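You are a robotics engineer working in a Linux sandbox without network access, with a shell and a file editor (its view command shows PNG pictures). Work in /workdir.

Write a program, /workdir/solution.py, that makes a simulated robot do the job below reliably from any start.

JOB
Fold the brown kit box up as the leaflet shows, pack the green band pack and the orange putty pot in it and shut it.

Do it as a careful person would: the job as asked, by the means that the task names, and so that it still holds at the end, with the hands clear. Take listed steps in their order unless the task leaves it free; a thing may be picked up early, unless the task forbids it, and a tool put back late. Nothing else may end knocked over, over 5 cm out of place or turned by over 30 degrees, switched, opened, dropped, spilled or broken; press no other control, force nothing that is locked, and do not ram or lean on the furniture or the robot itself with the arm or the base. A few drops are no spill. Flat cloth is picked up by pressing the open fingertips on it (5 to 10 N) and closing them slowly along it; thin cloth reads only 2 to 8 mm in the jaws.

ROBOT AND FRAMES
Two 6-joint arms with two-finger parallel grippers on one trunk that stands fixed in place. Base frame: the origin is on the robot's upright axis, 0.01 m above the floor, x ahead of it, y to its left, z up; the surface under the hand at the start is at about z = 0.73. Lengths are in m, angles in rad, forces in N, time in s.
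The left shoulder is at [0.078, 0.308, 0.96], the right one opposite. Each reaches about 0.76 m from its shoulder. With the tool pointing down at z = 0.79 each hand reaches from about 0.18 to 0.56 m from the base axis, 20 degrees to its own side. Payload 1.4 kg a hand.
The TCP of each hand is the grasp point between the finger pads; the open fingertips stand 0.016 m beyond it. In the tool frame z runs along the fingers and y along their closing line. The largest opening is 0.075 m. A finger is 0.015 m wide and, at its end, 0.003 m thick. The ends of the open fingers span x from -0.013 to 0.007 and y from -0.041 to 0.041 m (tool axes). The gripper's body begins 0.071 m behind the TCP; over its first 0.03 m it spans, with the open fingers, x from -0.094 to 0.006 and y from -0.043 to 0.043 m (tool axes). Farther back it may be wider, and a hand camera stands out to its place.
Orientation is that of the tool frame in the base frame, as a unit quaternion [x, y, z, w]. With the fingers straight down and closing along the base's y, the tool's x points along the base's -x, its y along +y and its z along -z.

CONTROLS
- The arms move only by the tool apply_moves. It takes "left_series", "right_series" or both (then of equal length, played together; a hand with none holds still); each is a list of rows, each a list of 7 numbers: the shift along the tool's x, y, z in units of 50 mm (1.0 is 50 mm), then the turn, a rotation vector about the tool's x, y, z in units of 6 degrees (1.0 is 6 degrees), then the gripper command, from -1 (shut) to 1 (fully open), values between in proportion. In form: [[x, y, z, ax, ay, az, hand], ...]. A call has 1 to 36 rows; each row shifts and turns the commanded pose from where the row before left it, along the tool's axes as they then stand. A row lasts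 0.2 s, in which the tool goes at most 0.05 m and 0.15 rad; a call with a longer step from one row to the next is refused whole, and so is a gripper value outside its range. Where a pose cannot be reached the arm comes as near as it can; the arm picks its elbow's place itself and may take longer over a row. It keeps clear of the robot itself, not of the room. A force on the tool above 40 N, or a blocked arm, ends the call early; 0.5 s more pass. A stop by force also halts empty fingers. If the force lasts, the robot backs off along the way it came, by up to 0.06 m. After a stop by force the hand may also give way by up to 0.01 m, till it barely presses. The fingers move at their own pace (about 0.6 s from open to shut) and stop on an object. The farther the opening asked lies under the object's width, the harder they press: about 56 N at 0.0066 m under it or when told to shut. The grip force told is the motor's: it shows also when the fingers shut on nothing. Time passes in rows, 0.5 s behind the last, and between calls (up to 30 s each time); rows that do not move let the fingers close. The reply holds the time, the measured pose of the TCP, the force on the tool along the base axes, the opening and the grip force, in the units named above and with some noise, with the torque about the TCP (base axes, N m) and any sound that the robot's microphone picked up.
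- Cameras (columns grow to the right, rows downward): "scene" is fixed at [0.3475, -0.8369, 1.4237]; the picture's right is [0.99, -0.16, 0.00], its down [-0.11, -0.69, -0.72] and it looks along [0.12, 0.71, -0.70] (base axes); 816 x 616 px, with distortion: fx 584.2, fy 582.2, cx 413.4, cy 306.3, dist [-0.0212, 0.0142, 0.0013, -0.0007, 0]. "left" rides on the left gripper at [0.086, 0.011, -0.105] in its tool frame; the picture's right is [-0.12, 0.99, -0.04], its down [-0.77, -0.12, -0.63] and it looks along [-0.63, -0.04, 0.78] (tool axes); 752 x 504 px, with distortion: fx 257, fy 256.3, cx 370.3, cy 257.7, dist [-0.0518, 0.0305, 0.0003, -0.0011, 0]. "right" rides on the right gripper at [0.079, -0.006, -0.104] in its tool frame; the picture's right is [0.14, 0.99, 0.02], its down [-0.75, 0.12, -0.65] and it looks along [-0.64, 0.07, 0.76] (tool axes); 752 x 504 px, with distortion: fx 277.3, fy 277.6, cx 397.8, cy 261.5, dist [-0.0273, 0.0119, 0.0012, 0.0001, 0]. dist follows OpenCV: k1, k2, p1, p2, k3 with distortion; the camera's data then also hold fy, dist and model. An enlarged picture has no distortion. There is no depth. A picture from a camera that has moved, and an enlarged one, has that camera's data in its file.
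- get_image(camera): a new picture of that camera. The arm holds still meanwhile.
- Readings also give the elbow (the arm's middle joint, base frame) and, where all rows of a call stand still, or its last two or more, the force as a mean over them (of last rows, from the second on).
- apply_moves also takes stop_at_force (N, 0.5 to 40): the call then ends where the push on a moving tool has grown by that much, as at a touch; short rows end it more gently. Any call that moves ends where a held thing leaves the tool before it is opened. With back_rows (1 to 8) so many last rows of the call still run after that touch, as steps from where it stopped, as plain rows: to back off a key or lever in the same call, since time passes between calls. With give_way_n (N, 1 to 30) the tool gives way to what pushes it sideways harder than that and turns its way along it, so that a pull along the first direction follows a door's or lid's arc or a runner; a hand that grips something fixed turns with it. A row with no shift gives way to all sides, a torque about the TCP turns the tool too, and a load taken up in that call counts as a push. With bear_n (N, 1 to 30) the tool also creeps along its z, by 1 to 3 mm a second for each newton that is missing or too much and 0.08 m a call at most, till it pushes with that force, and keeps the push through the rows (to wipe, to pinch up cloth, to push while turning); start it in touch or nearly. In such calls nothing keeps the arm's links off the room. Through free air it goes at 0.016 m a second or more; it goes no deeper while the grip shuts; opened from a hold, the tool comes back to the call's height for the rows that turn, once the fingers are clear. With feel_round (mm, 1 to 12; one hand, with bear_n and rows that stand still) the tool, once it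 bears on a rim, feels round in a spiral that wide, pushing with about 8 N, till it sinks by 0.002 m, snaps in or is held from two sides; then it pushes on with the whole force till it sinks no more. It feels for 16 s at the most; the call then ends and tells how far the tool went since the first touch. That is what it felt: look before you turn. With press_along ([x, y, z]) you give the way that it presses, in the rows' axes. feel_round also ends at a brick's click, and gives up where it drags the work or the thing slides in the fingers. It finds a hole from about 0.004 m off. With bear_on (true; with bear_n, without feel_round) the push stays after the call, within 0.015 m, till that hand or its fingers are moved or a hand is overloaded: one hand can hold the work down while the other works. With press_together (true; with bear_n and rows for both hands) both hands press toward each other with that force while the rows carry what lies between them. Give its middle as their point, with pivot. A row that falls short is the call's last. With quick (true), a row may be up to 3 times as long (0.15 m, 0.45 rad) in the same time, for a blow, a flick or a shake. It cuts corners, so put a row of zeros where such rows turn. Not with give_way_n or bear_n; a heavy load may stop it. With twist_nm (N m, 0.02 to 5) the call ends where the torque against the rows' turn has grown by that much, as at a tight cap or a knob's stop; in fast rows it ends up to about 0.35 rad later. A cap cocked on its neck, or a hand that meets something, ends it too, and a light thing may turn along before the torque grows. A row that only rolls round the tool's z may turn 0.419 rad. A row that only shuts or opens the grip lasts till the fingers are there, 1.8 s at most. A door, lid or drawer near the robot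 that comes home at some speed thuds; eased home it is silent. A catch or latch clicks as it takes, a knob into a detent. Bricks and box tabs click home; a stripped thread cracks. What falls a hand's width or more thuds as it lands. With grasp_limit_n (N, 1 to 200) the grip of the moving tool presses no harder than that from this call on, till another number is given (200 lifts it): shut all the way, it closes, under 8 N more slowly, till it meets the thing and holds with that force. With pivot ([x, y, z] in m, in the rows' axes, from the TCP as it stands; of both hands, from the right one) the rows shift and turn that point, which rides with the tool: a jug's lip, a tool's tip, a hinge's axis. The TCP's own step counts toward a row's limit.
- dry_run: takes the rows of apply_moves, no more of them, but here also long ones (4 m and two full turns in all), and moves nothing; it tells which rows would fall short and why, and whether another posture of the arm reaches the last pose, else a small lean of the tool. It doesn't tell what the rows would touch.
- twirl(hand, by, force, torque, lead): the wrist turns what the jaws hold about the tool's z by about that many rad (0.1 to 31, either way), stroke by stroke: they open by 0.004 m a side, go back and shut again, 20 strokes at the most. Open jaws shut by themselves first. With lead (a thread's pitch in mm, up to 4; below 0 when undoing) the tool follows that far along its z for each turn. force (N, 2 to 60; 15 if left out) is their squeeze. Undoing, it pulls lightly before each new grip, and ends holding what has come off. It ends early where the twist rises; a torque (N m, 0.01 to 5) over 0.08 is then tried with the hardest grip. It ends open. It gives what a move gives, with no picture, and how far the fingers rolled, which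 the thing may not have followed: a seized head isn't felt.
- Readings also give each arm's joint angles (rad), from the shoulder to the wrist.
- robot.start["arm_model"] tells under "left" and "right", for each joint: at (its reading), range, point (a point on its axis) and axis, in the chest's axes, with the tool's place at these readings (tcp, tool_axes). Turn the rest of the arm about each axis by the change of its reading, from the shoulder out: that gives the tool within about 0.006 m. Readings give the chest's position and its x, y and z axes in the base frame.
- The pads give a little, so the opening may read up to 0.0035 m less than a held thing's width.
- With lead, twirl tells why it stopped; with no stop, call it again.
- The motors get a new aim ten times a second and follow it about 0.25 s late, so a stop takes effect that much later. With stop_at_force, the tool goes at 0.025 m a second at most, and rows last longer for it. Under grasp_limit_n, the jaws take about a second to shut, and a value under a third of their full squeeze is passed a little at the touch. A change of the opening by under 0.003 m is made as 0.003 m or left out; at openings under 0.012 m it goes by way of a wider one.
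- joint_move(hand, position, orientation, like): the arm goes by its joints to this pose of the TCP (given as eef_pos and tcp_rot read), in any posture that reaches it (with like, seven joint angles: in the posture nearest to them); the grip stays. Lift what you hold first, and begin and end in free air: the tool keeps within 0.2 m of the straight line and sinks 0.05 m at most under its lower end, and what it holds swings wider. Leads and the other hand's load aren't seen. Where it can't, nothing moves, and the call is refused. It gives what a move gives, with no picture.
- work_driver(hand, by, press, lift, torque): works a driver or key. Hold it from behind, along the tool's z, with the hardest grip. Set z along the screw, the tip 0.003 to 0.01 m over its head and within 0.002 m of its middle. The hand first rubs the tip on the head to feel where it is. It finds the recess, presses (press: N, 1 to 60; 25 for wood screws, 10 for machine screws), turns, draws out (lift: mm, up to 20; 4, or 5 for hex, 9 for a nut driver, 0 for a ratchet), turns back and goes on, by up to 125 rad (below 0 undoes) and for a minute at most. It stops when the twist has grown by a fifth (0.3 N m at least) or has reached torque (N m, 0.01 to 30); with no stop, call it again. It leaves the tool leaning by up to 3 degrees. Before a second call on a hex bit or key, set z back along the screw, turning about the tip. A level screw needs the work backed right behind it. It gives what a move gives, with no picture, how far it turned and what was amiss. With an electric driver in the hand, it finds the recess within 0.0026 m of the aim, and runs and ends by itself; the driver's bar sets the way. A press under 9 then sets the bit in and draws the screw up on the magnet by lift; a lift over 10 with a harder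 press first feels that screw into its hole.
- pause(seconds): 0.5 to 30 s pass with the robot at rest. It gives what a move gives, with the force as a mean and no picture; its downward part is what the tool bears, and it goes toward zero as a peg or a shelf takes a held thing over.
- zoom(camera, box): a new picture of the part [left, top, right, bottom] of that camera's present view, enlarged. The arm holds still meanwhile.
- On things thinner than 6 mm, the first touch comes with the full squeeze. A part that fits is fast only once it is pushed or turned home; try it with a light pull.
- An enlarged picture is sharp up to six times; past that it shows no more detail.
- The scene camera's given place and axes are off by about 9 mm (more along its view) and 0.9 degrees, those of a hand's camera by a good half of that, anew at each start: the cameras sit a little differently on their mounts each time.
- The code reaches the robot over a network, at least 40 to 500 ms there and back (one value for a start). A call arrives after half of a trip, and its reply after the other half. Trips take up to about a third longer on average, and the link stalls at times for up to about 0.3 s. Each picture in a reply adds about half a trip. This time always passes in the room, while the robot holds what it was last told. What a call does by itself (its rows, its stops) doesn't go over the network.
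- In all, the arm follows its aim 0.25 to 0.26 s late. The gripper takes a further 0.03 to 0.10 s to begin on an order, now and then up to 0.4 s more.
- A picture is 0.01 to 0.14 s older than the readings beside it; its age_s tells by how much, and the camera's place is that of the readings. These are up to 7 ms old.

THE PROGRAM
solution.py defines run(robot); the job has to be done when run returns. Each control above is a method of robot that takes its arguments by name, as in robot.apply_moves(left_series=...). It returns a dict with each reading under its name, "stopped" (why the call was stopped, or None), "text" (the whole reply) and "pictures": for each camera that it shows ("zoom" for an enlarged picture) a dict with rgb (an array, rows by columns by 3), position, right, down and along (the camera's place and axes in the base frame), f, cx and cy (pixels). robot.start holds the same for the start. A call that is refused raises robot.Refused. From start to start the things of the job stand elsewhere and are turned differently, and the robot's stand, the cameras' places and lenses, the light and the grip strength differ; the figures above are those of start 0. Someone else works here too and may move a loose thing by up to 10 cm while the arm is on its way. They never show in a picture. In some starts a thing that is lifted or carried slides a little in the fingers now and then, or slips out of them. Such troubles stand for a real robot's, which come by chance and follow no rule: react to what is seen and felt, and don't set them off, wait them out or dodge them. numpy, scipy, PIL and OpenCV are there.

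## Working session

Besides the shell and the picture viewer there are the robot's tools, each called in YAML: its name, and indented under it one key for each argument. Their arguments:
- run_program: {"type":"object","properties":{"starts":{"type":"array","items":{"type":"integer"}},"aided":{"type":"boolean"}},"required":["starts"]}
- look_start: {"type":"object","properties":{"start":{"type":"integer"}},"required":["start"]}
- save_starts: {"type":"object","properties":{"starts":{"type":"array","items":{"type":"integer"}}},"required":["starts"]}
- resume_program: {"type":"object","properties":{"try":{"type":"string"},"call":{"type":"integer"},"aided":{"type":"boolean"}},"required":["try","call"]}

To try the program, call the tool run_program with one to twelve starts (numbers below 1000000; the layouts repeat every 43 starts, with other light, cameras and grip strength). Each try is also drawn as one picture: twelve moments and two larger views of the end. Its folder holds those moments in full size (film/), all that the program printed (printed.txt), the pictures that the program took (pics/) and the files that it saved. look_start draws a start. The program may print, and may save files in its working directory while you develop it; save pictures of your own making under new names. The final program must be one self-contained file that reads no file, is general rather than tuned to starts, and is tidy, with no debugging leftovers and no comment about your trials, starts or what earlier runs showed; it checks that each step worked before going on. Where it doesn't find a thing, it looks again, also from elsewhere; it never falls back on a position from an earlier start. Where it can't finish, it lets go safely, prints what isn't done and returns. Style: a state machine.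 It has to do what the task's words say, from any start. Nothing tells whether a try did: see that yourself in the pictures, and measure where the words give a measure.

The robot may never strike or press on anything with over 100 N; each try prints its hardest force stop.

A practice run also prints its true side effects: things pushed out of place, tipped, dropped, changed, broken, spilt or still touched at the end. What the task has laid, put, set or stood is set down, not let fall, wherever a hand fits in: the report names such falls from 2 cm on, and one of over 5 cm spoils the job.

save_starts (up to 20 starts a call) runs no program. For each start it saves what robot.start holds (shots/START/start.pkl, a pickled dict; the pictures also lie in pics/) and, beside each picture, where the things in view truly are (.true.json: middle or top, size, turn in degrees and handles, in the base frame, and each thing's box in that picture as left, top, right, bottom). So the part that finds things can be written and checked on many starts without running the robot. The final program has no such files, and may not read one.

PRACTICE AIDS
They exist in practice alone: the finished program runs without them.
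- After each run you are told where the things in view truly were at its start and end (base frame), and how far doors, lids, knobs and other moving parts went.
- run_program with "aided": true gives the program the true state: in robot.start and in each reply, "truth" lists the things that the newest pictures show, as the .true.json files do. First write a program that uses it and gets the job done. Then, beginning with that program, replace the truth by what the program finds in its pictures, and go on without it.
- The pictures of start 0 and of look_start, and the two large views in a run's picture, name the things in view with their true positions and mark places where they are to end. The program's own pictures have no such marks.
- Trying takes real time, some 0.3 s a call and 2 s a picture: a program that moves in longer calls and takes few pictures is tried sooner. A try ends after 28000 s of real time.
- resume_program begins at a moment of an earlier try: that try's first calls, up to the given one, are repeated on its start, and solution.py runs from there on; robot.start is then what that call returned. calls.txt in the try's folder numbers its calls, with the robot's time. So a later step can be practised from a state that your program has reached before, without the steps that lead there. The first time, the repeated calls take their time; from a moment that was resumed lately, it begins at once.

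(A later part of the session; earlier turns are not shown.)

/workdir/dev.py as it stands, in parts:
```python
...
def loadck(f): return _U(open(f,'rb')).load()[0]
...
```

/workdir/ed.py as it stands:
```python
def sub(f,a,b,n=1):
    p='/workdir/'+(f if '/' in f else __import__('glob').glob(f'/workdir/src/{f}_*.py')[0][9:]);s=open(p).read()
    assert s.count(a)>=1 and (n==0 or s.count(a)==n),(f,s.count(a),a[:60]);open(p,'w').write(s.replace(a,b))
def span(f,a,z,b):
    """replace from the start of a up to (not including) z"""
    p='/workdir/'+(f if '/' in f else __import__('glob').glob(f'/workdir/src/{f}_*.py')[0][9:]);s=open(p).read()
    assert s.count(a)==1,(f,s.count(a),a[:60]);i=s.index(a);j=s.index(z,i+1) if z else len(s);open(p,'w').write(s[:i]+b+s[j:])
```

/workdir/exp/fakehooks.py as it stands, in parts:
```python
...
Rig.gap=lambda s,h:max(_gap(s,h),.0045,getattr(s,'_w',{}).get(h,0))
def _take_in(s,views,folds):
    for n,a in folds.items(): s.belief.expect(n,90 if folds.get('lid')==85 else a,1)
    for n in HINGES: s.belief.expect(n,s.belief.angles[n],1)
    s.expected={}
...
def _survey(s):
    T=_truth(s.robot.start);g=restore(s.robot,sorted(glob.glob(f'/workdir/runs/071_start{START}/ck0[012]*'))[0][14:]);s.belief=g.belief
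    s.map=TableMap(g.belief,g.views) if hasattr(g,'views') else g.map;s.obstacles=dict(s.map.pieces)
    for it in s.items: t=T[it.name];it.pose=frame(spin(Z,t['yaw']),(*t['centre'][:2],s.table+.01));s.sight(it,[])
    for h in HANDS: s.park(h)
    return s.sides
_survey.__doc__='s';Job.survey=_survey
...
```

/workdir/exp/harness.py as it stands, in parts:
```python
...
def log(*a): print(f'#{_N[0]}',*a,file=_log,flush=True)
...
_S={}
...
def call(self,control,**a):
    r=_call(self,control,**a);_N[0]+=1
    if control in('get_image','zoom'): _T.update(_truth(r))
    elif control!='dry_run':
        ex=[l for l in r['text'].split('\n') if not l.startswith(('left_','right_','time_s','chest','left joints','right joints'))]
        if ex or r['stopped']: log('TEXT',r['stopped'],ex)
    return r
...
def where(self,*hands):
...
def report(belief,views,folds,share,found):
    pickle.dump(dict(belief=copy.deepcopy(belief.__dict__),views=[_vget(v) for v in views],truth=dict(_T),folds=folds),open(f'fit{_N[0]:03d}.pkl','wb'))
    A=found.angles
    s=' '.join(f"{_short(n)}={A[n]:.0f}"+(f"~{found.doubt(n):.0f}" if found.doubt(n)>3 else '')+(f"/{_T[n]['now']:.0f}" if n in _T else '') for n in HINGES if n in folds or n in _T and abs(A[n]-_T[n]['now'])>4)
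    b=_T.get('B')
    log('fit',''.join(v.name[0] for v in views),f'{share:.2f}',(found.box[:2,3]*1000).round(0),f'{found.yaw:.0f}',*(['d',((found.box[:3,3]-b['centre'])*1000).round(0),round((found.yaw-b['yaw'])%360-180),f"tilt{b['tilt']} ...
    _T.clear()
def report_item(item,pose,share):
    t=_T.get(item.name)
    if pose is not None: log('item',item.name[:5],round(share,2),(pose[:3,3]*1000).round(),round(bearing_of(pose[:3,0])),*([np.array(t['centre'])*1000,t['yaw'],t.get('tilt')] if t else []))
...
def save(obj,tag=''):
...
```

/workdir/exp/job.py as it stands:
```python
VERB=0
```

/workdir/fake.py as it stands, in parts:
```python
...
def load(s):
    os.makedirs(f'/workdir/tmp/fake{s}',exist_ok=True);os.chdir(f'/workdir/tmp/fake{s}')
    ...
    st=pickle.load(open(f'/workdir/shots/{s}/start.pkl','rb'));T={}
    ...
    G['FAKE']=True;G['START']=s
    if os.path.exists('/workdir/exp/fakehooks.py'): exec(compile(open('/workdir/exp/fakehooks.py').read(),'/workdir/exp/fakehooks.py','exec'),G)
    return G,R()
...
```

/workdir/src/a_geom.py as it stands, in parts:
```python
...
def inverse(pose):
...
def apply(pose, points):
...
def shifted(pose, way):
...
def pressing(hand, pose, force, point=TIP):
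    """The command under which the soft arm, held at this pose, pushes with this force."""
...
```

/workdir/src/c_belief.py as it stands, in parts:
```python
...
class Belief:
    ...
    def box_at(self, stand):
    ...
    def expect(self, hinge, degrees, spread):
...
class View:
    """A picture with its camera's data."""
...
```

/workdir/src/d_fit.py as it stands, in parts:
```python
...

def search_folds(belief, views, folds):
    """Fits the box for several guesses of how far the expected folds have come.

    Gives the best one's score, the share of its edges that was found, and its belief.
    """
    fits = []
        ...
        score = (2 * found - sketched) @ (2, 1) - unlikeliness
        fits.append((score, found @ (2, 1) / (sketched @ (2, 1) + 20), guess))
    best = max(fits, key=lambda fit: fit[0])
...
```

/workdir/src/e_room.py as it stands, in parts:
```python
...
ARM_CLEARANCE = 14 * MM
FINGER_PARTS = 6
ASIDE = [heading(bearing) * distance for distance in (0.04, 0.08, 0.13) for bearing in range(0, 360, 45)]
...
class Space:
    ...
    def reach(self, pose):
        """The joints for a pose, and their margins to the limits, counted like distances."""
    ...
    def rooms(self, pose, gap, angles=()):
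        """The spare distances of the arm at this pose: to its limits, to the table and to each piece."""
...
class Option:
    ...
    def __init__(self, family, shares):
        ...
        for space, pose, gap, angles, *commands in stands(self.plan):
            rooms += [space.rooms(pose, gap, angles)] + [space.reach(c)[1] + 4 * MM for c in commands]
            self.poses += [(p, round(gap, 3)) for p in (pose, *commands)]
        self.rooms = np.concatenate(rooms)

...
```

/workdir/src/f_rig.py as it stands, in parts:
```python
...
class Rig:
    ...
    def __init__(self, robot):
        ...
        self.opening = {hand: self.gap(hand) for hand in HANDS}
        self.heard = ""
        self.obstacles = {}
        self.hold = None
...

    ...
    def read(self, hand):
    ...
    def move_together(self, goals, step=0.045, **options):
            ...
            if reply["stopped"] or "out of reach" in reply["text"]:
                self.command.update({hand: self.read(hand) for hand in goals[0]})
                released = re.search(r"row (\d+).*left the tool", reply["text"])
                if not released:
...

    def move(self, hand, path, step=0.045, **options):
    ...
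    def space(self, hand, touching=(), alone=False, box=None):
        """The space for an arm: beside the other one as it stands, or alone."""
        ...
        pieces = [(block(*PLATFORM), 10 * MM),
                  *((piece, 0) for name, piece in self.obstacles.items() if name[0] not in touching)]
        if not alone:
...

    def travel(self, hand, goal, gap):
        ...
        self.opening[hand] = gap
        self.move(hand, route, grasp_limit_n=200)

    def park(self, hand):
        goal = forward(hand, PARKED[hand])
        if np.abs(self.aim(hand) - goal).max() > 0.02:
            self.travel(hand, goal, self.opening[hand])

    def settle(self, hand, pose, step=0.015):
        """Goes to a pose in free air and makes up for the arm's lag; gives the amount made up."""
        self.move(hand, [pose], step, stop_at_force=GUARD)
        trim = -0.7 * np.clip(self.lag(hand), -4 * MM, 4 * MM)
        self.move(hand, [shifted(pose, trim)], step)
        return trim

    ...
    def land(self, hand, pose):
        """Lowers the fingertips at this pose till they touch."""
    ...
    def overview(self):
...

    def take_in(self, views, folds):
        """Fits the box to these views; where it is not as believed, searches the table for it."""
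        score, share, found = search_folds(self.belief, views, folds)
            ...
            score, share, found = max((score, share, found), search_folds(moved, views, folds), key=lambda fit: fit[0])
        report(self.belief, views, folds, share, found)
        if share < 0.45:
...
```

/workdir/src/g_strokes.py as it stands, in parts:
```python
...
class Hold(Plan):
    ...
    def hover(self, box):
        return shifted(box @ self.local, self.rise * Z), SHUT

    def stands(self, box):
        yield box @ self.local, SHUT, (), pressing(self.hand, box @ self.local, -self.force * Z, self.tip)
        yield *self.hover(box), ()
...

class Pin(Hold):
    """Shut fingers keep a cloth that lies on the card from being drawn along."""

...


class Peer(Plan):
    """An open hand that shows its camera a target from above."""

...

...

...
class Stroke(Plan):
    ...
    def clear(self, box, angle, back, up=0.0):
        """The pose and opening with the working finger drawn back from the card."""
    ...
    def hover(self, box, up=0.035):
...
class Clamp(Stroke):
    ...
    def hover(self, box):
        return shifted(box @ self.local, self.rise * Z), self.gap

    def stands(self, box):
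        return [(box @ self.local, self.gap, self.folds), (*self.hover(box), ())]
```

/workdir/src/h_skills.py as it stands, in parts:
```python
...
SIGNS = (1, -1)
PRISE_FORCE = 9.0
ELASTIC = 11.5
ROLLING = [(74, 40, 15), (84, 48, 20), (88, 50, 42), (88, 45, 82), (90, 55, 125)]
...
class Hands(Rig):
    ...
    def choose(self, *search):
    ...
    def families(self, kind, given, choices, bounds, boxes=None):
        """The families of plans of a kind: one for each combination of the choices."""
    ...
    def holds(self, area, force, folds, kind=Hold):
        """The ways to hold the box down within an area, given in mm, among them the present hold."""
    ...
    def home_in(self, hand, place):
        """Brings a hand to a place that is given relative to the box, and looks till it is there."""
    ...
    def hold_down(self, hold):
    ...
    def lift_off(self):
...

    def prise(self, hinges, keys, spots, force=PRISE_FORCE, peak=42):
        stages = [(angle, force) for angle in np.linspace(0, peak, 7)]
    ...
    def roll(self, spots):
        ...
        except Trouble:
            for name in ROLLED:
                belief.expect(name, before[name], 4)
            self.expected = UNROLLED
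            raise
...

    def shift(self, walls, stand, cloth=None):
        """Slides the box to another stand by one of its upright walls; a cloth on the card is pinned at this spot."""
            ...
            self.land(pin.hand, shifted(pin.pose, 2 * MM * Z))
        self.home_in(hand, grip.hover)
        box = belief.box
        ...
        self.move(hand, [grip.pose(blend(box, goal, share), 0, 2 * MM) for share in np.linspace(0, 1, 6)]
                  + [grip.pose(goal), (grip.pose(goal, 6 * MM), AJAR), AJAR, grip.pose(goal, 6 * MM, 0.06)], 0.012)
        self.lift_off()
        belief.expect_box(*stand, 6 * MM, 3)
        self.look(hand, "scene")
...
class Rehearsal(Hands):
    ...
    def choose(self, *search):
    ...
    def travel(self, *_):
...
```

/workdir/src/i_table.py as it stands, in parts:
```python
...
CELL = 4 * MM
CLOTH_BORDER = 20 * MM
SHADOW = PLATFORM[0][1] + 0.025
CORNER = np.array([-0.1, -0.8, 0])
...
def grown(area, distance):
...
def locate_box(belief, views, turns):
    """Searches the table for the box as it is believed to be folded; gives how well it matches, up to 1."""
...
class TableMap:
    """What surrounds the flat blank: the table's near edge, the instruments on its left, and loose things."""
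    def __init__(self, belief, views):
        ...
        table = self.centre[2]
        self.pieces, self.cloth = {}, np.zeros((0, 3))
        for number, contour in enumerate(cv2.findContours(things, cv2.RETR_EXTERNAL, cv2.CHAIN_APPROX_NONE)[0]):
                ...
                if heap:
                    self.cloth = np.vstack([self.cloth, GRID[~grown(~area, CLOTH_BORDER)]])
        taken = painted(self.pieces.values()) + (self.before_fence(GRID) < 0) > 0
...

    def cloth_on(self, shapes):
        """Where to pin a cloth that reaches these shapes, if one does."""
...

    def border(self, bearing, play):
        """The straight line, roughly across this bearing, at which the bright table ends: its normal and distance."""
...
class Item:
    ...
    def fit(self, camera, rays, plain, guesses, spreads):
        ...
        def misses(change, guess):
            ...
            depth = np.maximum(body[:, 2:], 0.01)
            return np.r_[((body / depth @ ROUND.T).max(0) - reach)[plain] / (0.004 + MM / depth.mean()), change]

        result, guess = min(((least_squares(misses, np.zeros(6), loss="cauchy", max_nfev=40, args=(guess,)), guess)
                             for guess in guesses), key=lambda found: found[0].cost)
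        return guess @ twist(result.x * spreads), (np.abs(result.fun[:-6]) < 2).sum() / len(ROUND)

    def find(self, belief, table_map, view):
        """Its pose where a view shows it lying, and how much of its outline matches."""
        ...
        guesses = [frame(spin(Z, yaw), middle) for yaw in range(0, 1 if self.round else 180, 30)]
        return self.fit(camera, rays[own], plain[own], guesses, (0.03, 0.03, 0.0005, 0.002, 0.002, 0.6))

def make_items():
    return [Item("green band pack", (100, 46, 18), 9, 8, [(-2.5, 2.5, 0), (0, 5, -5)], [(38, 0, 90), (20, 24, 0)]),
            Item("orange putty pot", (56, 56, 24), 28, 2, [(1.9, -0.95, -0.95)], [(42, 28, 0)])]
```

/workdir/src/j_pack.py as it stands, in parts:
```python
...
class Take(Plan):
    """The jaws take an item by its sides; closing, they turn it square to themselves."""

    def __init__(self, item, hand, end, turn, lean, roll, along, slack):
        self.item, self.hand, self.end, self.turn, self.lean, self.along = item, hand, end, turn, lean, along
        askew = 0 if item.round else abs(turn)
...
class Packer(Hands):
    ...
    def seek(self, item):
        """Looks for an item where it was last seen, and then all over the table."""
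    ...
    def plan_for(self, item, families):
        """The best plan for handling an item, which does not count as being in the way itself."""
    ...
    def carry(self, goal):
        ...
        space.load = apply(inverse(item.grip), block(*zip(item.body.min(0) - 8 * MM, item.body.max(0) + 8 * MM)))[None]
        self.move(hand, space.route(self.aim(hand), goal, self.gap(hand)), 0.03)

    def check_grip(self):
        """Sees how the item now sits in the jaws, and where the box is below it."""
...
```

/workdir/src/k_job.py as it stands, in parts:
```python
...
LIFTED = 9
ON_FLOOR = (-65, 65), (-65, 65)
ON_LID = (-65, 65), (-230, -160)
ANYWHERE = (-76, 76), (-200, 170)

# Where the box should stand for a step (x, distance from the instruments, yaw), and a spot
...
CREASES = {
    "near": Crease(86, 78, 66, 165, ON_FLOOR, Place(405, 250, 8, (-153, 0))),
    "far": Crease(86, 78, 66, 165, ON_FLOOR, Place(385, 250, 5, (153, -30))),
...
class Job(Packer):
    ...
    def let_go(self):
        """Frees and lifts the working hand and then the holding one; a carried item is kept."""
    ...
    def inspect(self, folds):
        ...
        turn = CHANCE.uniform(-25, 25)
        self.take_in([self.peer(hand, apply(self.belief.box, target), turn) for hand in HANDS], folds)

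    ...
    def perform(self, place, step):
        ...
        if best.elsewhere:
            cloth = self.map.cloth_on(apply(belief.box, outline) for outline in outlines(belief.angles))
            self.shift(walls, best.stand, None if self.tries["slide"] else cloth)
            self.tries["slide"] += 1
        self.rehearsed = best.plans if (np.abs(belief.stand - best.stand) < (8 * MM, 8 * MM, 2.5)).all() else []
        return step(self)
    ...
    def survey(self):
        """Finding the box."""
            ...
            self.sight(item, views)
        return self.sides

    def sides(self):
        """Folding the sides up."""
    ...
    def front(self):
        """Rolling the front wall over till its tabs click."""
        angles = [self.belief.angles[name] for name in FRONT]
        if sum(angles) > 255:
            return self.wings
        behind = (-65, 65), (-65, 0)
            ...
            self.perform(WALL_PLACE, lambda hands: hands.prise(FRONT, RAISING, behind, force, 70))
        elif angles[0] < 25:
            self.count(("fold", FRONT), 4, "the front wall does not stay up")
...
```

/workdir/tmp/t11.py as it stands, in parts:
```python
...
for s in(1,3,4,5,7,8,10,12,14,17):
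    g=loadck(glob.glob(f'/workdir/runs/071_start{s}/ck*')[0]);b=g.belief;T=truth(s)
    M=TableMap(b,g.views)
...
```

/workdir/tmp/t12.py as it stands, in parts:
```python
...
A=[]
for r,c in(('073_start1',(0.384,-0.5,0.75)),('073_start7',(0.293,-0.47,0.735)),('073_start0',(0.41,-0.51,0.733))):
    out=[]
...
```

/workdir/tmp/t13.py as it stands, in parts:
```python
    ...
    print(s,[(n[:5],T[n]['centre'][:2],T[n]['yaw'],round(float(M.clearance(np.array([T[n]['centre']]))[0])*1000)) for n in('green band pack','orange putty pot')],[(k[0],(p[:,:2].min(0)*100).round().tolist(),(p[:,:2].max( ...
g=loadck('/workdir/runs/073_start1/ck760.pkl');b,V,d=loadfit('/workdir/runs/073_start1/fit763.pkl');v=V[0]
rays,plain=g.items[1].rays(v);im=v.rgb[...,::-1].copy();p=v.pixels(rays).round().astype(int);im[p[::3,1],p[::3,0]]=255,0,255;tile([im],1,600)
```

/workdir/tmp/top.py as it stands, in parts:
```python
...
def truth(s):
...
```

View /workdir/tmp/m.png

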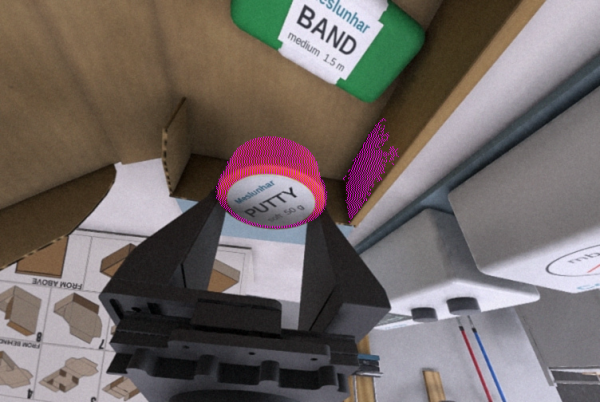

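```bash
cd /workdir; cat > tmp/e1.py <<'EOF'
import sys;sys.path.insert(0,'/workdir')
from ed import *
# command sync
sub('f','''        self.heard = ""
''','''        self.adrift = set()
        self.heard = ""
        self.locked = ()
''')
sub('f','''                self.command.update({hand: self.read(hand) for hand in goals[0]})
''','''                for hand in HANDS if reply["stopped"] else goals[0]:
                    self.command[hand] = self.read(hand)
                    self.adrift.add(hand)
''')
sub('f','''        self.move(hand, route, grasp_limit_n=200)
''','''        self.move(hand, route, grasp_limit_n=200)
        self.anchor(hand)

    def anchor(self, hand):
        """A stop leaves the commanded pose only roughly known; a move by the joints, in free air, sets it anew."""
        if hand in self.adrift:
            pose = self.command[hand]
            with contextlib.suppress(self.robot.Refused):
                if not self.call("joint_move", hand=hand, position=pose[:3, 3].tolist(),
                                 orientation=Rotation.from_matrix(pose[:3, :3]).as_quat().tolist(),
                                 like=list(self.reply[hand + "_joint angles"]))["stopped"]:
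                    self.adrift.remove(hand)
''')
sub('f','''*((piece, 0) for name, piece in self.obstacles.items() if name[0] not in touching)]''','''*((piece, (-1, 0) if name[0] in touching else 0) for name, piece in self.obstacles.items())]''')
span('f','''        """Fits the box to these views; where''','''        report(self.belief''','''        """Fits the box to these views; where it is not as believed, searches the table and the creases' angles."""
        best = search_folds(self.belief, views, folds)
        if best.share < 0.6:
            moved = copy.deepcopy(self.belief)
            locate_box(moved, [*views, self.overview()], np.arange(-48, 49, 3))
            best = max(best, search_folds(moved, views, folds), key=lambda fit: fit.score)
        if best.share < 0.6 or upset:
            best = search_knocks(best, views, [name for name in HINGES if name not in self.locked])
        _, share, found = best
''')
sub('f','def take_in(self, views, folds):','def take_in(self, views, folds, upset=False):')
sub('d','''def search_folds(belief, views, folds):
    """Fits the box for several guesses of how far the expected folds have come.

    Gives the best one's score, the share of its edges that was found, and its belief.
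    """''','''# How well a belief matches pictures, and the share of the box's edges that was found in them.
Fit = collections.namedtuple("Fit", "score share belief")


def search_folds(belief, views, folds):
    """The best fit of the box for several guesses of how far the expected folds have come."""''')
span('d','''        fits.append((score, found @''',None,'''        fits.append(Fit(score, found @ (2, 1) / (sketched @ (2, 1) + 20), guess))
    best = max(fits, key=lambda fit: fit.score)
    for score, _, rival in fits:
        for name in folds:
            if score > best.score - 5 and abs(rival.angles[name] - best.belief.angles[name]) > 10:
                best.belief.expect(name, best.belief.angles[name], 10)
    return best


def search_knocks(best, views, hinges):
    """Improves a fit where one of these hinges, or what carries it, is folded and may have been knocked."""
    for name in hinges:
        angles = best.belief.angles
        if max(angles[name], angles.get(PANELS[name].parent, 0)) > 5:
            knocked = search_folds(best.belief, views, {name: tuple(angles[name] + np.array([-14, 0, 14]))})
            if knocked.score > best.score + 4:
                best = knocked
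    return best
''')
sub('k','''turn) for hand in HANDS], folds)''','''turn) for hand in HANDS], folds, True)''')
sub('k','''Crease(86, 78, 66, 165,''','''Crease(83, 72, 62, 141,''',0)
sub('k','''        angles = [self.belief.angles[name] for name in FRONT]
        if sum(angles) > 255:
''','''        if self.locked:
''')
sub('k','elif angles[0] < 25:','elif self.belief.angles["front"] < 25:')
sub('h','''        for name in ROLLED:
            belief.expect(name, 89.5, 0.5)
''','''        self.locked = tuple(ROLLED)
        for name in ROLLED:
            belief.expect(name, 89.5, 0.5)
''')
# stretch limit
sub('e','''            rooms += [space.rooms(pose, gap, angles)] + [space.reach(c)[1] + 4 * MM for c in commands]
''','''            rooms.append(space.rooms(pose, gap, angles))
            for command in commands:
                strain = np.linalg.norm((command - pose)[:3, 3])
                rooms.append(np.append(space.reach(command)[1] + 4 * MM, (MOST_STRAIN - strain) / 3))
''')
sub('e','''FINGER_PARTS = 6''','''MOST_STRAIN = 0.12
FINGER_PARTS = 6''')
# items
sub('i','''            return np.r_[((body / depth @ ROUND.T).max(0) - reach)[plain] / (0.004 + MM / depth.mean()), change]
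''','''            off = ((body / depth @ ROUND.T).max(0) - reach)[plain] / (0.004 + MM / depth.mean())
            return np.r_[np.sign(off) * np.sqrt(np.log1p(off ** 2)), change]
''')
sub('i','''np.zeros(6), loss="cauchy", max_nfev''','''np.zeros(6), max_nfev''')
sub('i','''(np.abs(result.fun[:-6]) < 2)''','''(np.abs(result.fun[:-6]) < 1.35)''')
sub('i','''0.002, 0.002, 0.6))''','''0.002, 0.002, 0 if self.round else 0.6))''')
sub('i','''[(1.9, -0.95, -0.95)]''','''[(1.9, -0.95, -0.95), (2.1, -2.1, 0)]''')
sub('j','''closing, they turn it square to themselves."""
''','''closing, they turn it square to themselves."""

    touching = ("flat",)
''')
# sweep
span('i','''    def cloth_on(self''','''    def border(''','')
sub('i','''                    self.cloth = np.vstack([self.cloth, GRID[~grown(~area, CLOTH_BORDER)]])''','''                    self.covered = np.vstack([self.covered, GRID[area & (blank > 0)]])''')
sub('i','self.pieces, self.cloth = {}','self.pieces, self.covered = {}')
sub('i','''CLOTH_BORDER = 20 * MM
''','')
span('g','class Pin(Hold):','class Peer(','''class Sweep(Hold):
    """Parted fingers, just above the card and leaning away from a cloth, push it off the flap."""

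    gap, rise, touching = 0.045, 0.05, ("cloth",)

    def __init__(self, start, length, yaw, lean):
        super().__init__("right", 0, (), *start, yaw, 0, lean)
        self.length = length

    def stands(self, box):
        return [*super().stands(box), (box @ shifted(self.local, -self.length * Y), self.gap, ())]


''')
sub('g','''self.rise * Z), SHUT

    def stands(self, box):
        yield box @ self.local, SHUT, ()''','''self.rise * Z), self.gap

    def stands(self, box):
        yield box @ self.local, self.gap, ()''')
span('h','''    def shift(self''','''        self.home_in(hand, grip.hover)''','''    def sweep(self, covered):
        """Pushes a cloth off these points of the card, while the other hand holds the blank."""
        belief = self.belief
        x, y, _ = apply(inverse(belief.box), covered).T
        sweeps = self.families(Sweep, ((np.clip(x.mean(), -0.06, 0.06), y.max() + 14 * MM), np.ptp(y) + 16 * MM),
                               [(-90, 90)], [(5, 35)])
        sweep, hold = self.choose(sweeps, self.holds(ON_FLOOR, 15, ()))
        self.hold_down(hold)
        self.home_in(sweep.hand, sweep.hover)
        start, way = belief.box @ sweep.local, -belief.box[:3, 1]
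        self.land(sweep.hand, start)
        start = shifted(start, ((self.pose(sweep.hand) - start)[2, 3] + 3 * MM) * Z)
        behind = 0
        for distance in sweep.length * np.array([0, 0.4, 0.6, 0.8, 0.9, 1, 1, 1]):
            pose = shifted(start, distance * way)
            self.move(sweep.hand, [pressing(sweep.hand, pose, min(100 * behind, 5) * way)], 0.006)
            self.where(sweep.hand)
            behind += (apply(pose, TIP) - apply(self.pose(sweep.hand), TIP)) @ way
        self.move(sweep.hand, [start, sweep.hover(belief.box)], 0.015)
        self.lift_off()

    def shift(self, walls, stand):
        """Slides the box to another stand by one of its upright walls."""
        belief, goal = self.belief, self.belief.box_at(stand)
        self.lift_off()
        grip, = self.choose(self.families(Grip, (), [walls, HANDS, SIGNS], [(-48, 48), (-0.055, 0.055)], [belief.box, goal]))
        hand = grip.hand
        self.park(OTHER[hand])
''')
sub('h','''0.06)], 0.012)
        self.lift_off()
        belief.expect_box''','''0.06)], 0.012)
        belief.expect_box''')
span('k','''            cloth = self.map''','''        self.rehearsed = best.plans''','''            self.shift(walls, best.stand)
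''')
sub('k','''ON_FLOOR = (-65, 65), (-65, 65)
ON_LID = (-65, 65), (-230, -160)
ANYWHERE = (-76, 76), (-200, 170)
''','')
sub('h','''PRISE_FORCE = 9.0
''','''ON_FLOOR = (-65, 65), (-65, 65)
ON_LID = (-65, 65), (-230, -160)
ANYWHERE = (-76, 76), (-200, 170)
''')
sub('h','force=PRISE_FORCE','force')
sub('k','''        return self.sides

    def sides(self):''','''        return self.uncover

    def uncover(self):
        """Freeing the blank."""
        if len(self.map.covered) < 12 or self.tries["sweep"] == 2:
            return self.sides
        self.tries["sweep"] += 1
        self.sweep(self.map.covered)
        for hand in HANDS:
            self.park(hand)
        return self.survey

    def sides(self):''')
sub('exp/harness.py',"if not l.startswith(('left_',","if not l.startswith(('stops so','left_',")
sub('exp/harness.py',"""if b else []),s)""","""if b else []),s,*_moved())""")
sub('exp/harness.py',"""def report_item(""","""def _moved():
    t=_T.get('blue shorts')
    if t:
        c=np.array(t['centre'][:2])*1000;_S.setdefault('sh0',c)
        if np.abs(c-_S.setdefault('sh',c)).max()>4: _S['sh']=c;yield f"SHORTS {c-_S['sh0']}"
def report_item(""")
EOF
python3 tmp/e1.py; ./mk exp/job.py; cat > tmp/t14.py <<'EOF'
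import sys;sys.path.insert(0,'/workdir/tmp')
from top import *
for s in(1,3,4,5,7,8,10,12,14,17):
    g=loadck(sorted(glob.glob(f'/workdir/runs/071_start{s}/ck*'))[0]);b=g.belief;T=truth(s)
    M=TableMap(b,g.views);c=apply(inverse(b.box),M.covered)*1000
    out=[]
    for it in make_items():
        p,sh=max((it.find(b,M,v) for v in g.views),key=lambda f:f[1]);out+=[round(sh,2),((p[:2,3]-T[it.name]['centre'][:2])*1000).round()]
    print(s,len(c),*([c.min(0).round(),c.max(0).round()] if len(c) else []),*out)
import cv2
for r in('073_start1','073_start0','073_start13'):
    F=sorted(glob.glob(f'/workdir/runs/{r}/pics/*t.png'));F=F[5:300:25]+F[-22::2]
    o=[]
    for f in F:
        v=View.__new__(View);v.rgb=cv2.imread(f)[...,::-1];v.smooth=cv2.GaussianBlur(v.rgb.astype(np.float32),(0,0),0.8)+8
        colour = np.log(v.smooth);colour -= np.median(colour[colour[..., 2] >= np.percentile(colour[..., 2], 90)], 0)
        m=cv2.erode(((colour@(1.9,-.95,-.95)>1.1)&(v.smooth.max(2)>35)).astype('u1'),np.ones((5,5)));n,L=cv2.connectedComponents(m)
        o+=[f"{(L==k).sum()}:{np.median(colour[L==k]@(1,-1,0)):.2f}" for k in range(1,n) if (L==k).sum()>30]
    print(r,*o)
EOF
python3 tmp/t14.py
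```

```text
1 69 [ -24. -335. -748.] [  40. -312. -748.] 1.0 [-4.  1.] 1.0 [1. 0.]
3 0 1.0 [-8.  1.] 1.0 [-5. -3.]Traceback (most recent call last):
  File "/workdir/tmp/t14.py", line 8, in <module>
    p,sh=max((it.find(b,M,v) for v in g.views),key=lambda f:f[1]);out+=[round(sh,2),((p[:2,3]-T[it.name]['centre'][:2])*1000).round()]
                                                                                      ~^^^^^^
TypeError: 'NoneType' object is not subscriptable
```

```bash
cd /workdir; sed -i 's/\*1000).round()\]$/*1000).round() if p is not None else None]/' tmp/t14.py; python3 tmp/t14.py
```

```text
1 69 [ -24. -335. -748.] [  40. -312. -748.] 1.0 [-4.  1.] 1.0 [1. 0.]
3 0 1.0 [-8.  1.] 1.0 [-5. -3.]
4 0 1.0 [ 3. -3.] 0 None
5 0 1.0 [-6. -2.] 1.0 [-1.  2.]
7 51 [ -58. -335. -735.] [  30. -321. -735.] 1.0 [-3.  2.] 0.94 [ 5. -5.]
8 0 1.0 [-10.   3.] 0.31 [-6.  2.]
10 0 1.0 [-11.  -2.] 1.0 [-5. -4.]
12 0 1.0 [  3. -16.] 1.0 [ 4. -9.]
14 0 1.0 [-2.  7.] 1.0 [4. 5.]
17 0 1.0 [-8.  7.] 0.92 [4. 9.]
073_start1 155:0.58 597:0.49 91:0.62 1881:0.55 4984:0.59 959:0.32 661:0.60 1680:0.54 918:0.59 305:0.57 71:0.62 115:0.57 999:0.59 5008:0.59 1012:0.31 4984:0.59 959:0.32 4981:0.59 768:0.32 4991:0.59 816:0.32 60:0.34
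073_start0 107:0.64 114:0.69 170:0.96 363:0.63 757:0.58 685:0.54 754:0.64 5823:0.67 163:0.98 295:0.67 62:1.09 213:0.94 77:1.10 220:0.95
073_start13 168:0.52 495:0.76 81:0.56
```

```bash
cd /workdir; python3 - <<'EOF'
from ed import *
sub('i','(2.1, -2.1, 0)','(2.65, -2.65, 0)')
sub('i','GRID[area & (blank > 0)]','GRID[area & grown(blank, CELL)]')
sub('k','len(self.map.covered) < 12 or self.tries["sweep"] == 2','len(self.map.covered) < (8, 35, np.inf)[self.tries["sweep"]]')
sub('j','''self.gap(hand)), 0.03)
''','''self.gap(hand)), 0.03)
        self.anchor(hand)
''')
sub('exp/fakehooks.py','def _take_in(s,views,folds):','def _take_in(s,views,folds,u=0):')
sub('exp/fakehooks.py','return s.sides','return s.uncover')
EOF
python3 tmp/t14.py | head -10; ./mk exp/job.py; timeout 560 python3 fake.py 3 10 12 7 1 4
```

```text
1 86 [ -24. -339. -748.] [  40. -312. -748.] 1.0 [-4.  1.] 1.0 [2. 8.]
3 0 1.0 [-8.  1.] 1.0 [-6. -3.]
4 0 1.0 [ 3. -3.] 1.0 [11.  1.]
5 0 1.0 [-6. -2.] 1.0 [-1.  2.]
7 73 [ -58. -339. -735.] [  31. -321. -735.] 1.0 [-3.  2.] 1.0 [ 3. -5.]
8 0 1.0 [-10.   3.] 1.0 [ 1. -1.]
10 0 1.0 [-11.  -2.] 1.0 [-7. -9.]
12 0 1.0 [  3. -16.] 1.0 [  3. -10.]
14 0 1.0 [-2.  7.] 1.0 [3. 5.]
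17 0 1.0 [-8.  7.] 1.0 [2. 6.]
3 cpu89 t927 n363 short0 shifts5 11 7 4 8 14 16 10 12 15 4 4 9 13 9 3 4 4 10 17 -2 -2 -2 3 3 9 5 3 3
10 cpu104 t947 n368 short0 shifts5 13 8 6 8 10 17 -7 -3 2 11 14 3 -0 7 12 8 5 6 7 10 15 -2 -2 -2 10 6 13 -16 15 8 4 3
   #338 roomiest -16.3 219 Take left green e0 t22 l45 a0 g75 ['0:-16 p12-2', '1:-16 p12-2']
12 cpu95 t1178 n393 short0 shifts4 12 9 8 12 9 12 10 13 13 5 5 10 13 2 4 9 12 9 17 -2 -2 -2 -5 -5 -6 -5 -6 -6 -5 -6 -5
   #321 roomiest -5.4 78 <sol.Drag object at 0x7fb660b12eb0> ['1:-5 p14-flap']
   #330 roomiest -5.4 79 <sol.Drag object at 0x7fb660b10ad0> ['1:-5 p14-flap']
   #339 roomiest -5.7 80 <sol.Drag object at 0x7fb6605f1010> ['1:-6 p14-flap']
   #348 roomiest -5.4 79 <sol.Drag object at 0x7fb660b11cc0> ['1:-5 p14-flap']
   #357 roomiest -5.5 78 <sol.Drag object at 0x7fb6605f06e0> ['1:-5 p14-flap']
   #366 roomiest -5.5 78 <sol.Drag object at 0x7fb6605f08a0> ['1:-5 p14-flap']
   #375 roomiest -5.4 78 <sol.Drag object at 0x7fb6605f1080> ['1:-5 p14-flap']
   #384 roomiest -5.6 79 <sol.Drag object at 0x7fb660b110f0> ['1:-6 p14-flap']
   #392 roomiest -5.4 78 <sol.Drag object at 0x7fb6605f1010> ['1:-5 p14-flap']
7 cpu173 t973 n354 short0 shifts7 5 5 11 9 6 6 14 15 -12 -12 -4 -15 -14 -5 4 -11 -1 -11 -1 13 4 4 6 14 9 -17 7 10 10 6 16 -2 -1 10 6 14 2 3
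   #125 TROUBLE the left arm finds no free way
1 cpu102 t948 n352 short0 shifts3 1 1 10 7 12 7 9 18 1 1 13 2 3 6 12 10 3 6 12 11 16 -2 -2 -2 8 13 12 9 2
4 cpu117 t860 n351 short0 shifts4 12 9 12 8 8 18 -7 -6 9 14 11 4 -2 -5 2 4 8 8 3 6 9 5 12 -2 -2 -2 8 12 10 4 3
```

```bash
cd /workdir; grep -E ' (roomiest|stand|TROUBLE|planned)' tmp/fake12/log.txt | sed -n '/^#31[0-9]/,/^#325/p' | cut -c1-170 | head -12; grep -B12 -A3 TROUBLE tmp/fake7/log.txt | grep -v -E ' (drive|t[0-9])' | cut -c1-200; python3 - <<'EOF'
import sys;sys.path.insert(0,'/workdir/tmp')
from top import *
for s in range(20):
    T=truth(s);b,p=T['green band pack'],T['orange putty pot']
    print(s,b['centre'][:2],round(b['yaw']%180),p['centre'][:2],[round(min(np.linalg.norm(np.array(t['centre'][:2])-SHOULDER[h][:2]) for h in HANDS),3) for t in(b,p)],end=' | ')
EOF
```

```text
#319 roomiest 11.5 9 Peer
#320 roomiest
#320 roomiest 11.8 14 Peer
#321 roomiest
#321 roomiest -5.4 78 <sol.Drag object at 0x7fb660b12eb0> ['1:-5 p14-flap']
#321 TROUBLE the hands have no room for the next step
#322 roomiest 53.7 3 Peer
#324 roomiest 44.2 2 Peer
#328 roomiest 11.9 9 Peer
#329 roomiest
#329 roomiest 11.1 14 Peer
#330 roomiest
#121 TEXT None ['']
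#122 TEXT None ['']
#123 TEXT None ['']
#124 TEXT None ['']
#124 stand [ 366. -107.   14.] -11.2 2
#124 stand [ 355. -106.    8.] -0.7 2
#125 TEXT None ['']
#125 roomiest 15.9 1 Grip right far at-0 f1 p-0 g0
#125 TROUBLE the left arm finds no free way
#126 TEXT None ['']
#127 TEXT None ['']
#128 TEXT None ['']
0 [0.556, 0.026] 94 [0.591, -0.101] [np.float64(0.567), np.float64(0.567)] | 1 [0.562, 0.032] 136 [0.577, -0.098] [np.float64(0.569), np.float64(0.555)] | 2 [0.61, 0.029] 115 [0.621, -0.087] [np.float64(0.613), np.float64(0.6)] | 3 [0.636, 0.085] 110 [0.671, -0.005] [np.float64(0.615), np.float64(0.678)] | 4 [0.607, 0.01] 97 [0.64, -0.081] [np.float64(0.619), np.float64(0.62)] | 5 [0.614, 0.173] 96 [0.596, 0.072] [np.float64(0.568), np.float64(0.582)] | 6 [0.682, 0.009] 100 [0.656, -0.105] [np.float64(0.687), np.float64(0.627)] | 7 [0.514, 0.027] 102 [0.531, -0.071] [np.float64(0.53), np.float64(0.524)] | 8 [0.519, -0.016] 83 [0.52, -0.129] [np.float64(0.54), np.float64(0.491)] | 9 [0.657, 0.011] 90 [0.635, -0.112] [np.float64(0.663), np.float64(0.605)] | 10 [0.686, -0.003] 93 [0.675, -0.12] [np.float64(0.693), np.float64(0.641)] | 11 [0.606, 0.036] 111 [0.574, -0.08] [np.float64(0.606), np.float64(0.559)] | 12 [0.686, 0.11] 88 [0.701, 0.01] [np.float64(0.654), np.float64(0.704)] | 13 [0.637, 0.04] 130 [0.635, -0.067] [np.float64(0.633), np.float64(0.62)] | 14 [0.55, -0.056] 46 [0.532, -0.176] [np.float64(0.547), np.float64(0.488)] | 15 [0.64, 0.066] 105 [0.646, -0.069] [np.float64(0.625), np.float64(0.63)] | 16 [0.536, 0.025] 106 [0.528, -0.076] [np.float64(0.55), np.float64(0.519)] | 17 [0.578, 0.037] 79 [0.548, -0.053] [np.float64(0.581), np.float64(0.547)] | 18 [0.558, 0.099] 102 [0.54, -0.03] [np.float64(0.537), np.float64(0.551)] | 19 [0.555, 0.123] 82 [0.537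, 0.02] [np.float64(0.526), np.float64(0.553)] | 
```

```bash
cd /workdir; cat exp/job.py exp/u.py; cat > exp/drag.py <<'EOF'
def main(robot):
    g=Job(robot);g.survey();g.state='sides';save(g)
    for item in g.items[::-1]:
        for force,mu in((6,.7),(10,.7)):
            try:
                g.seek(item)
                drag = g.plan_for(item, g.families(Drag, (item,), [HANDS], [(-115, 115), (10, 65)]));h=drag.hand
                g.park(OTHER[h]);g.travel(h, shifted(drag.pose, 0.04 * Z), SHUT);g.land(h, drag.pose)
                start=shifted(drag.pose,(g.pose(h)-drag.pose)[2,3]*Z)
                for d,m in((0,0),(0,mu),(.01,mu),(.02,mu),(.03,mu)):
                    g.move(h,[pressing(h,shifted(start,d*drag.way),force*(m*drag.way-Z))],.006);g.where(h)
                    g.call('get_image',camera=h);t=_T.get(item.name);log('IT',force,d,t and (t['centre'],t['yaw'],t.get('tilt')));_T.clear()
                g.move(h,[g.pose(h),shifted(g.pose(h),.05*Z)],.012)
            except Trouble as e: log('TROUBLE',e);g.let_go()
EOF
./mk exp/drag.py
```

```text
VERB=0
VERB=0;UNTIL='ears'
_route=Space.route
def route(s,a,b,gap):
    try: return _route(s,a,b,gap)
    except Trouble:
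        for p in(a,b,shifted(b,.03*Z),shifted(b,.06*Z),shifted(b,.1*Z)):
            r=s.rooms(p,gap);log("DBG",np.degrees(s.reach(p)[0]),round(r.min()*1000),r.argmin(),np.unravel_index(s.last.argmin(),s.last.shape),s.last.shape)
        raise SystemExit
Space.route=route
```

run_program:
  starts: [12]
  aided: true

```text
start 12: the program ran to its end; ended at 241 s after 101 calls; force stops 0; side effects: none; picture: runs/076_start12/film.png
truly, at the start (base frame, m): brown kit box middle [0.48, -0.078, 0.747], turned -152.0 degrees; green band pack middle [0.686, 0.11, 0.765], turned -92.0 degrees; brown kit box inside top [0.481, -0.08, 0.749], turned -152.0 degrees; orange putty pot middle [0.701, 0.01, 0.768], turned 167.0 degrees; blue plug middle [0.334, 0.462, 0.763], turned 92.0 degrees; red plug middle [0.335, 0.431, 0.763], turned -86.0 degrees; black plug middle [0.337, 0.4, 0.763], turned 92.0 degrees; yellow plug middle [0.339, 0.369, 0.763], turned 92.0 degrees; green plug middle [0.34, 0.338, 0.763], turned 93.0 degrees; suction unit middle [0.444, 0.255, 0.804], turned -177.0 degrees; blue shorts middle [0.53, -0.546, 0.779], its own corners (two of the hem, then the upper outer ends) [[0.479, -0.54, 0.747], [0.492, -0.659, 0.747], [0.6, -0.666, 0.751], [0.618, -0.516, 0.749]], the middle of its top edge [0.553, -0.624, 0.747], 19% lying open; brown kit box right lid wing middle [0.486, -0.318, 0.747], turned to 0.0 degrees (shut 90.0, open 0.0); brown kit box right back ear middle [0.427, -0.229, 0.747], turned to 0.0 degrees (shut 90.0, open 0.0); blue lead middle [0.562, 0.474, 0.759]; red lead middle [0.564, 0.443, 0.759]; black lead middle [0.566, 0.411, 0.759]
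truly, at the end (base frame, m): brown kit box middle [0.47, -0.081, 0.747], turned -152.0 degrees; green band pack middle [0.683, 0.107, 0.765], turned -95.0 degrees; brown kit box inside top [0.471, -0.083, 0.749], turned -152.0 degrees; orange putty pot middle [0.617, 0.03, 0.765], turned -2.0 degrees; kit goods board middle [0.684, 0.063, 0.751], turned -95.0 degrees; brown kit box left side middle [0.574, -0.025, 0.747], turned to -0.0 degrees (shut 90.0, open 0.0); muscle stimulator middle [0.703, 0.269, 0.804], turned -177.0 degrees; brown kit box left back ear middle [0.625, -0.12, 0.747], turned to 0.2 degrees (shut 90.0, open 0.0); blue plug middle [0.334, 0.462, 0.763], turned 92.0 degrees; red plug middle [0.335, 0.431, 0.763], turned -86.0 degrees; black plug middle [0.337, 0.4, 0.763], turned 92.0 degrees; brown kit box front wall middle [0.419, 0.014, 0.747], turned to -0.0 degrees (shut 90.0, open 0.0); suction unit middle [0.444, 0.255, 0.804], turned -177.0 degrees; brown kit box left lid wing middle [0.667, -0.219, 0.747], turned to 0.0 degrees (shut 90.0, open 0.0); brown kit box back wall middle [0.521, -0.176, 0.747], turned to 0.0 degrees (shut 90.0, open 0.0); electrotherapy board middle [0.569, 0.352, 0.751], turned -177.0 degrees
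truly, parts that move: brown kit box right lid wing turns from 90 (shut) to 0 (open) degrees: 0 at the start, 0 to 0 on the way, 0 at the end; brown kit box right back ear turns from 90 (shut) to 0 (open) degrees: 0 at the start, 0 to 0 on the way, 0 at the end; brown kit box back wall turns from 90 (shut) to 0 (open) degrees: -0 at the start, -0 to -0 on the way, 0 at the end; brown kit box right side turns from 90 (shut) to 0 (open) degrees: 0 at the start, 0 to 0 on the way, -0 at the end; brown kit box front wall turns from 90 (shut) to 0 (open) degrees: -0 at the start, -0 to -0 on the way, -0 at the end; brown kit box left side turns from 90 (shut) to 0 (open) degrees: 0 at the start, 0 to 0 on the way, -0 at the end; brown kit box right front ear turns from 90 (shut) to 0 (open) degrees: -0 at the start, -0 to -0 on the way, -0 at the end; brown kit box wall top turns from 90 (shut) to 0 (open) degrees: -0 at the start, -0 to -0 on the way, -0 at the end
```

```bash
cd /workdir; ./L 076 20 999 -v | cut -c1-150 | sed 's/ gap .* tilt/ tilt/' | awk '/ IT /{printf " %s\n",substr($0,index($0,"IT"));next}{printf "%s%s",$0,(/ tip /?"":"\n")}'
```

```text
/workdir/runs/076_start12
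#21 item green 1.0 [686 101 755] 88 [686 110 765] -92.0 0
#21 item orang 1.0 [704 -0 755] 0 [701 10 768] 167.0 0
#21 roomiest 12.2 15 <<run_path>.Drag object at 0x7f197b4a9010>
#33 t86.8 right tip [245.9 -33.1 36.4] lag [7.4 1.6 15.9] F [-9 -0.3 6.6] tilt [-43.7 1.8]#34 t89.0 right tip [237.3 -32.1 34] lag [27.4 -0.9 36.4] F [3.1 -0.1 4.8] tilt [-42.2 1.5] IT 6 0 ([0.701, 0.01, 0.768], 167.0, 0)
#36 t91.4 right tip [232.9 -33 31.9] lag [40.1 1.2 49.2] F [5 0.3 8.6] tilt [-41.3 1.7] IT 6 0 ([0.701, 0.01, 0.768], 167.0, 0)
#38 t93.5 right tip [222.2 -33.2 31.5] lag [39.6 0.6 48.4] F [7.4 1.1 8.3] tilt [-41.2 1.8] IT 6 0.01 ([0.701, 0.009, 0.768], 167.0, 0)
#40 t95.6 right tip [212.2 -33.3 32.1] lag [39.7 0.1 48.7] F [3.3 0.4 11.7] tilt [-40.9 2] IT 6 0.02 ([0.695, 0.006, 0.775], 166.0, 21)
#42 t97.7 right tip [188.1 -35.2 16.2] lag [25.8 -2.4 32.5] F [1.4 0.8 2.1] tilt [-38 2.6] IT 6 0.03 ([0.677, -0.005, 0.782], 136.0, 79)
#47 item green 1.0 [686 101 755] 88 [686 110 765] -92.0 0
#47 item orang 0.64 [690 -26 756] 0 [678 -5 782] 136.0 79
#47 roomiest 12.4 13 <<run_path>.Drag object at 0x7f197b4a9080>
#53 t134.6 right tip [224.9 -44 54.2] lag [13.9 -2.8 23.8] F [-7.6 -0.5 6.2] tilt [-40.7 3.2]#54 t137.4 right tip [211.8 -52.3 49] lag [45.3 -9.5 48.5] F [-1.6 -2.9 9.6] tilt [-36.7 5.5] IT 10 0 ([0.679, -0.012, 0.782], 124.0, 83)
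#56 t140.6 right tip [200.6 -59.1 40.8] lag [70.3 -24 60.4] F [5.2 -7.1 13.9] tilt [-34.2 6.1] IT 10 0 ([0.676, 0.021, 0.782], 120.0, 79)
#58 t142.6 right tip [156.9 -43.3 6.3] lag [36.9 -9.8 24.7] F [10.1 -2.3 4.9] tilt [-26.5 3.6] IT 10 0.01 ([0.676, 0.028, 0.782], -169.0, 79)
#60 t144.7 right tip [145.3 -40 6.1] lag [35.4 -7.2 23.9] F [9.2 -1 4.1] tilt [-26.2 3.2] IT 10 0.02 ([0.673, 0.027, 0.782], -167.0, 79)
#62 t146.8 right tip [124.9 -35.7 0.4] lag [25.1 -3.9 17.5] F [7.8 -1.7 4.2] tilt [-24 2.3] IT 10 0.03 ([0.673, 0.027, 0.782], -167.0, 79)
#67 item orang 0.86 [682 10 756] 0 [673 27 782] -167.0 79
#67 item green 1.0 [683 99 755] 85 [683 108 765] -95.0 0
#67 roomiest 8.3 61 <<run_path>.Drag object at 0x7f197b4a97f0>
#74 t183.6 right tip [254.9 40.5 43.3] lag [7.3 1.6 19] F [-6.9 0.1 6.3] tilt [-51.1 -4.8]#75 t185.8 right tip [247.7 38.8 39.6] lag [24.4 3.4 39.1] F [6.9 0.1 7.4] tilt [-49.5 -4.4] IT 6 0 ([0.683, 0.108, 0.765], -95.0, 0)
#77 t188.3 right tip [244.1 39.3 36.9] lag [35.1 2.1 51.1] F [8.4 0.6 9.6] tilt [-48.9 -4.6] IT 6 0 ([0.682, 0.108, 0.765], -95.0, 0)
#79 t190.4 right tip [234.4 40.8 38.1] lag [35.5 4.4 51.9] F [6.2 0.7 11.1] tilt [-49 -5.1] IT 6 0.01 ([0.682, 0.107, 0.765], -95.0, 0)
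#81 t192.4 right tip [221.2 48.4 37.4] lag [32.3 12.9 50.7] F [4.4 3.1 9.7] tilt [-48.5 -7] IT 6 0.02 ([0.682, 0.107, 0.765], -95.0, 0)
#83 t194.7 right tip [208.4 53.1 35.1] lag [29.4 18.4 47.9] F [3.3 4.8 11.9] tilt [-48 -8.4] IT 6 0.03 ([0.682, 0.107, 0.765], -95.0, 0)
#88 item orang 0.94 [623 19 745] 0 [616 30 765] -2.0 162
#88 item green 1.0 [685 99 755] 85 [683 107 765] -95.0 0
#88 roomiest 4.1 62 <<run_path>.Drag object at 0x7f197b4a8e50>
#100 TROUBLE the fingertips met nothing
```

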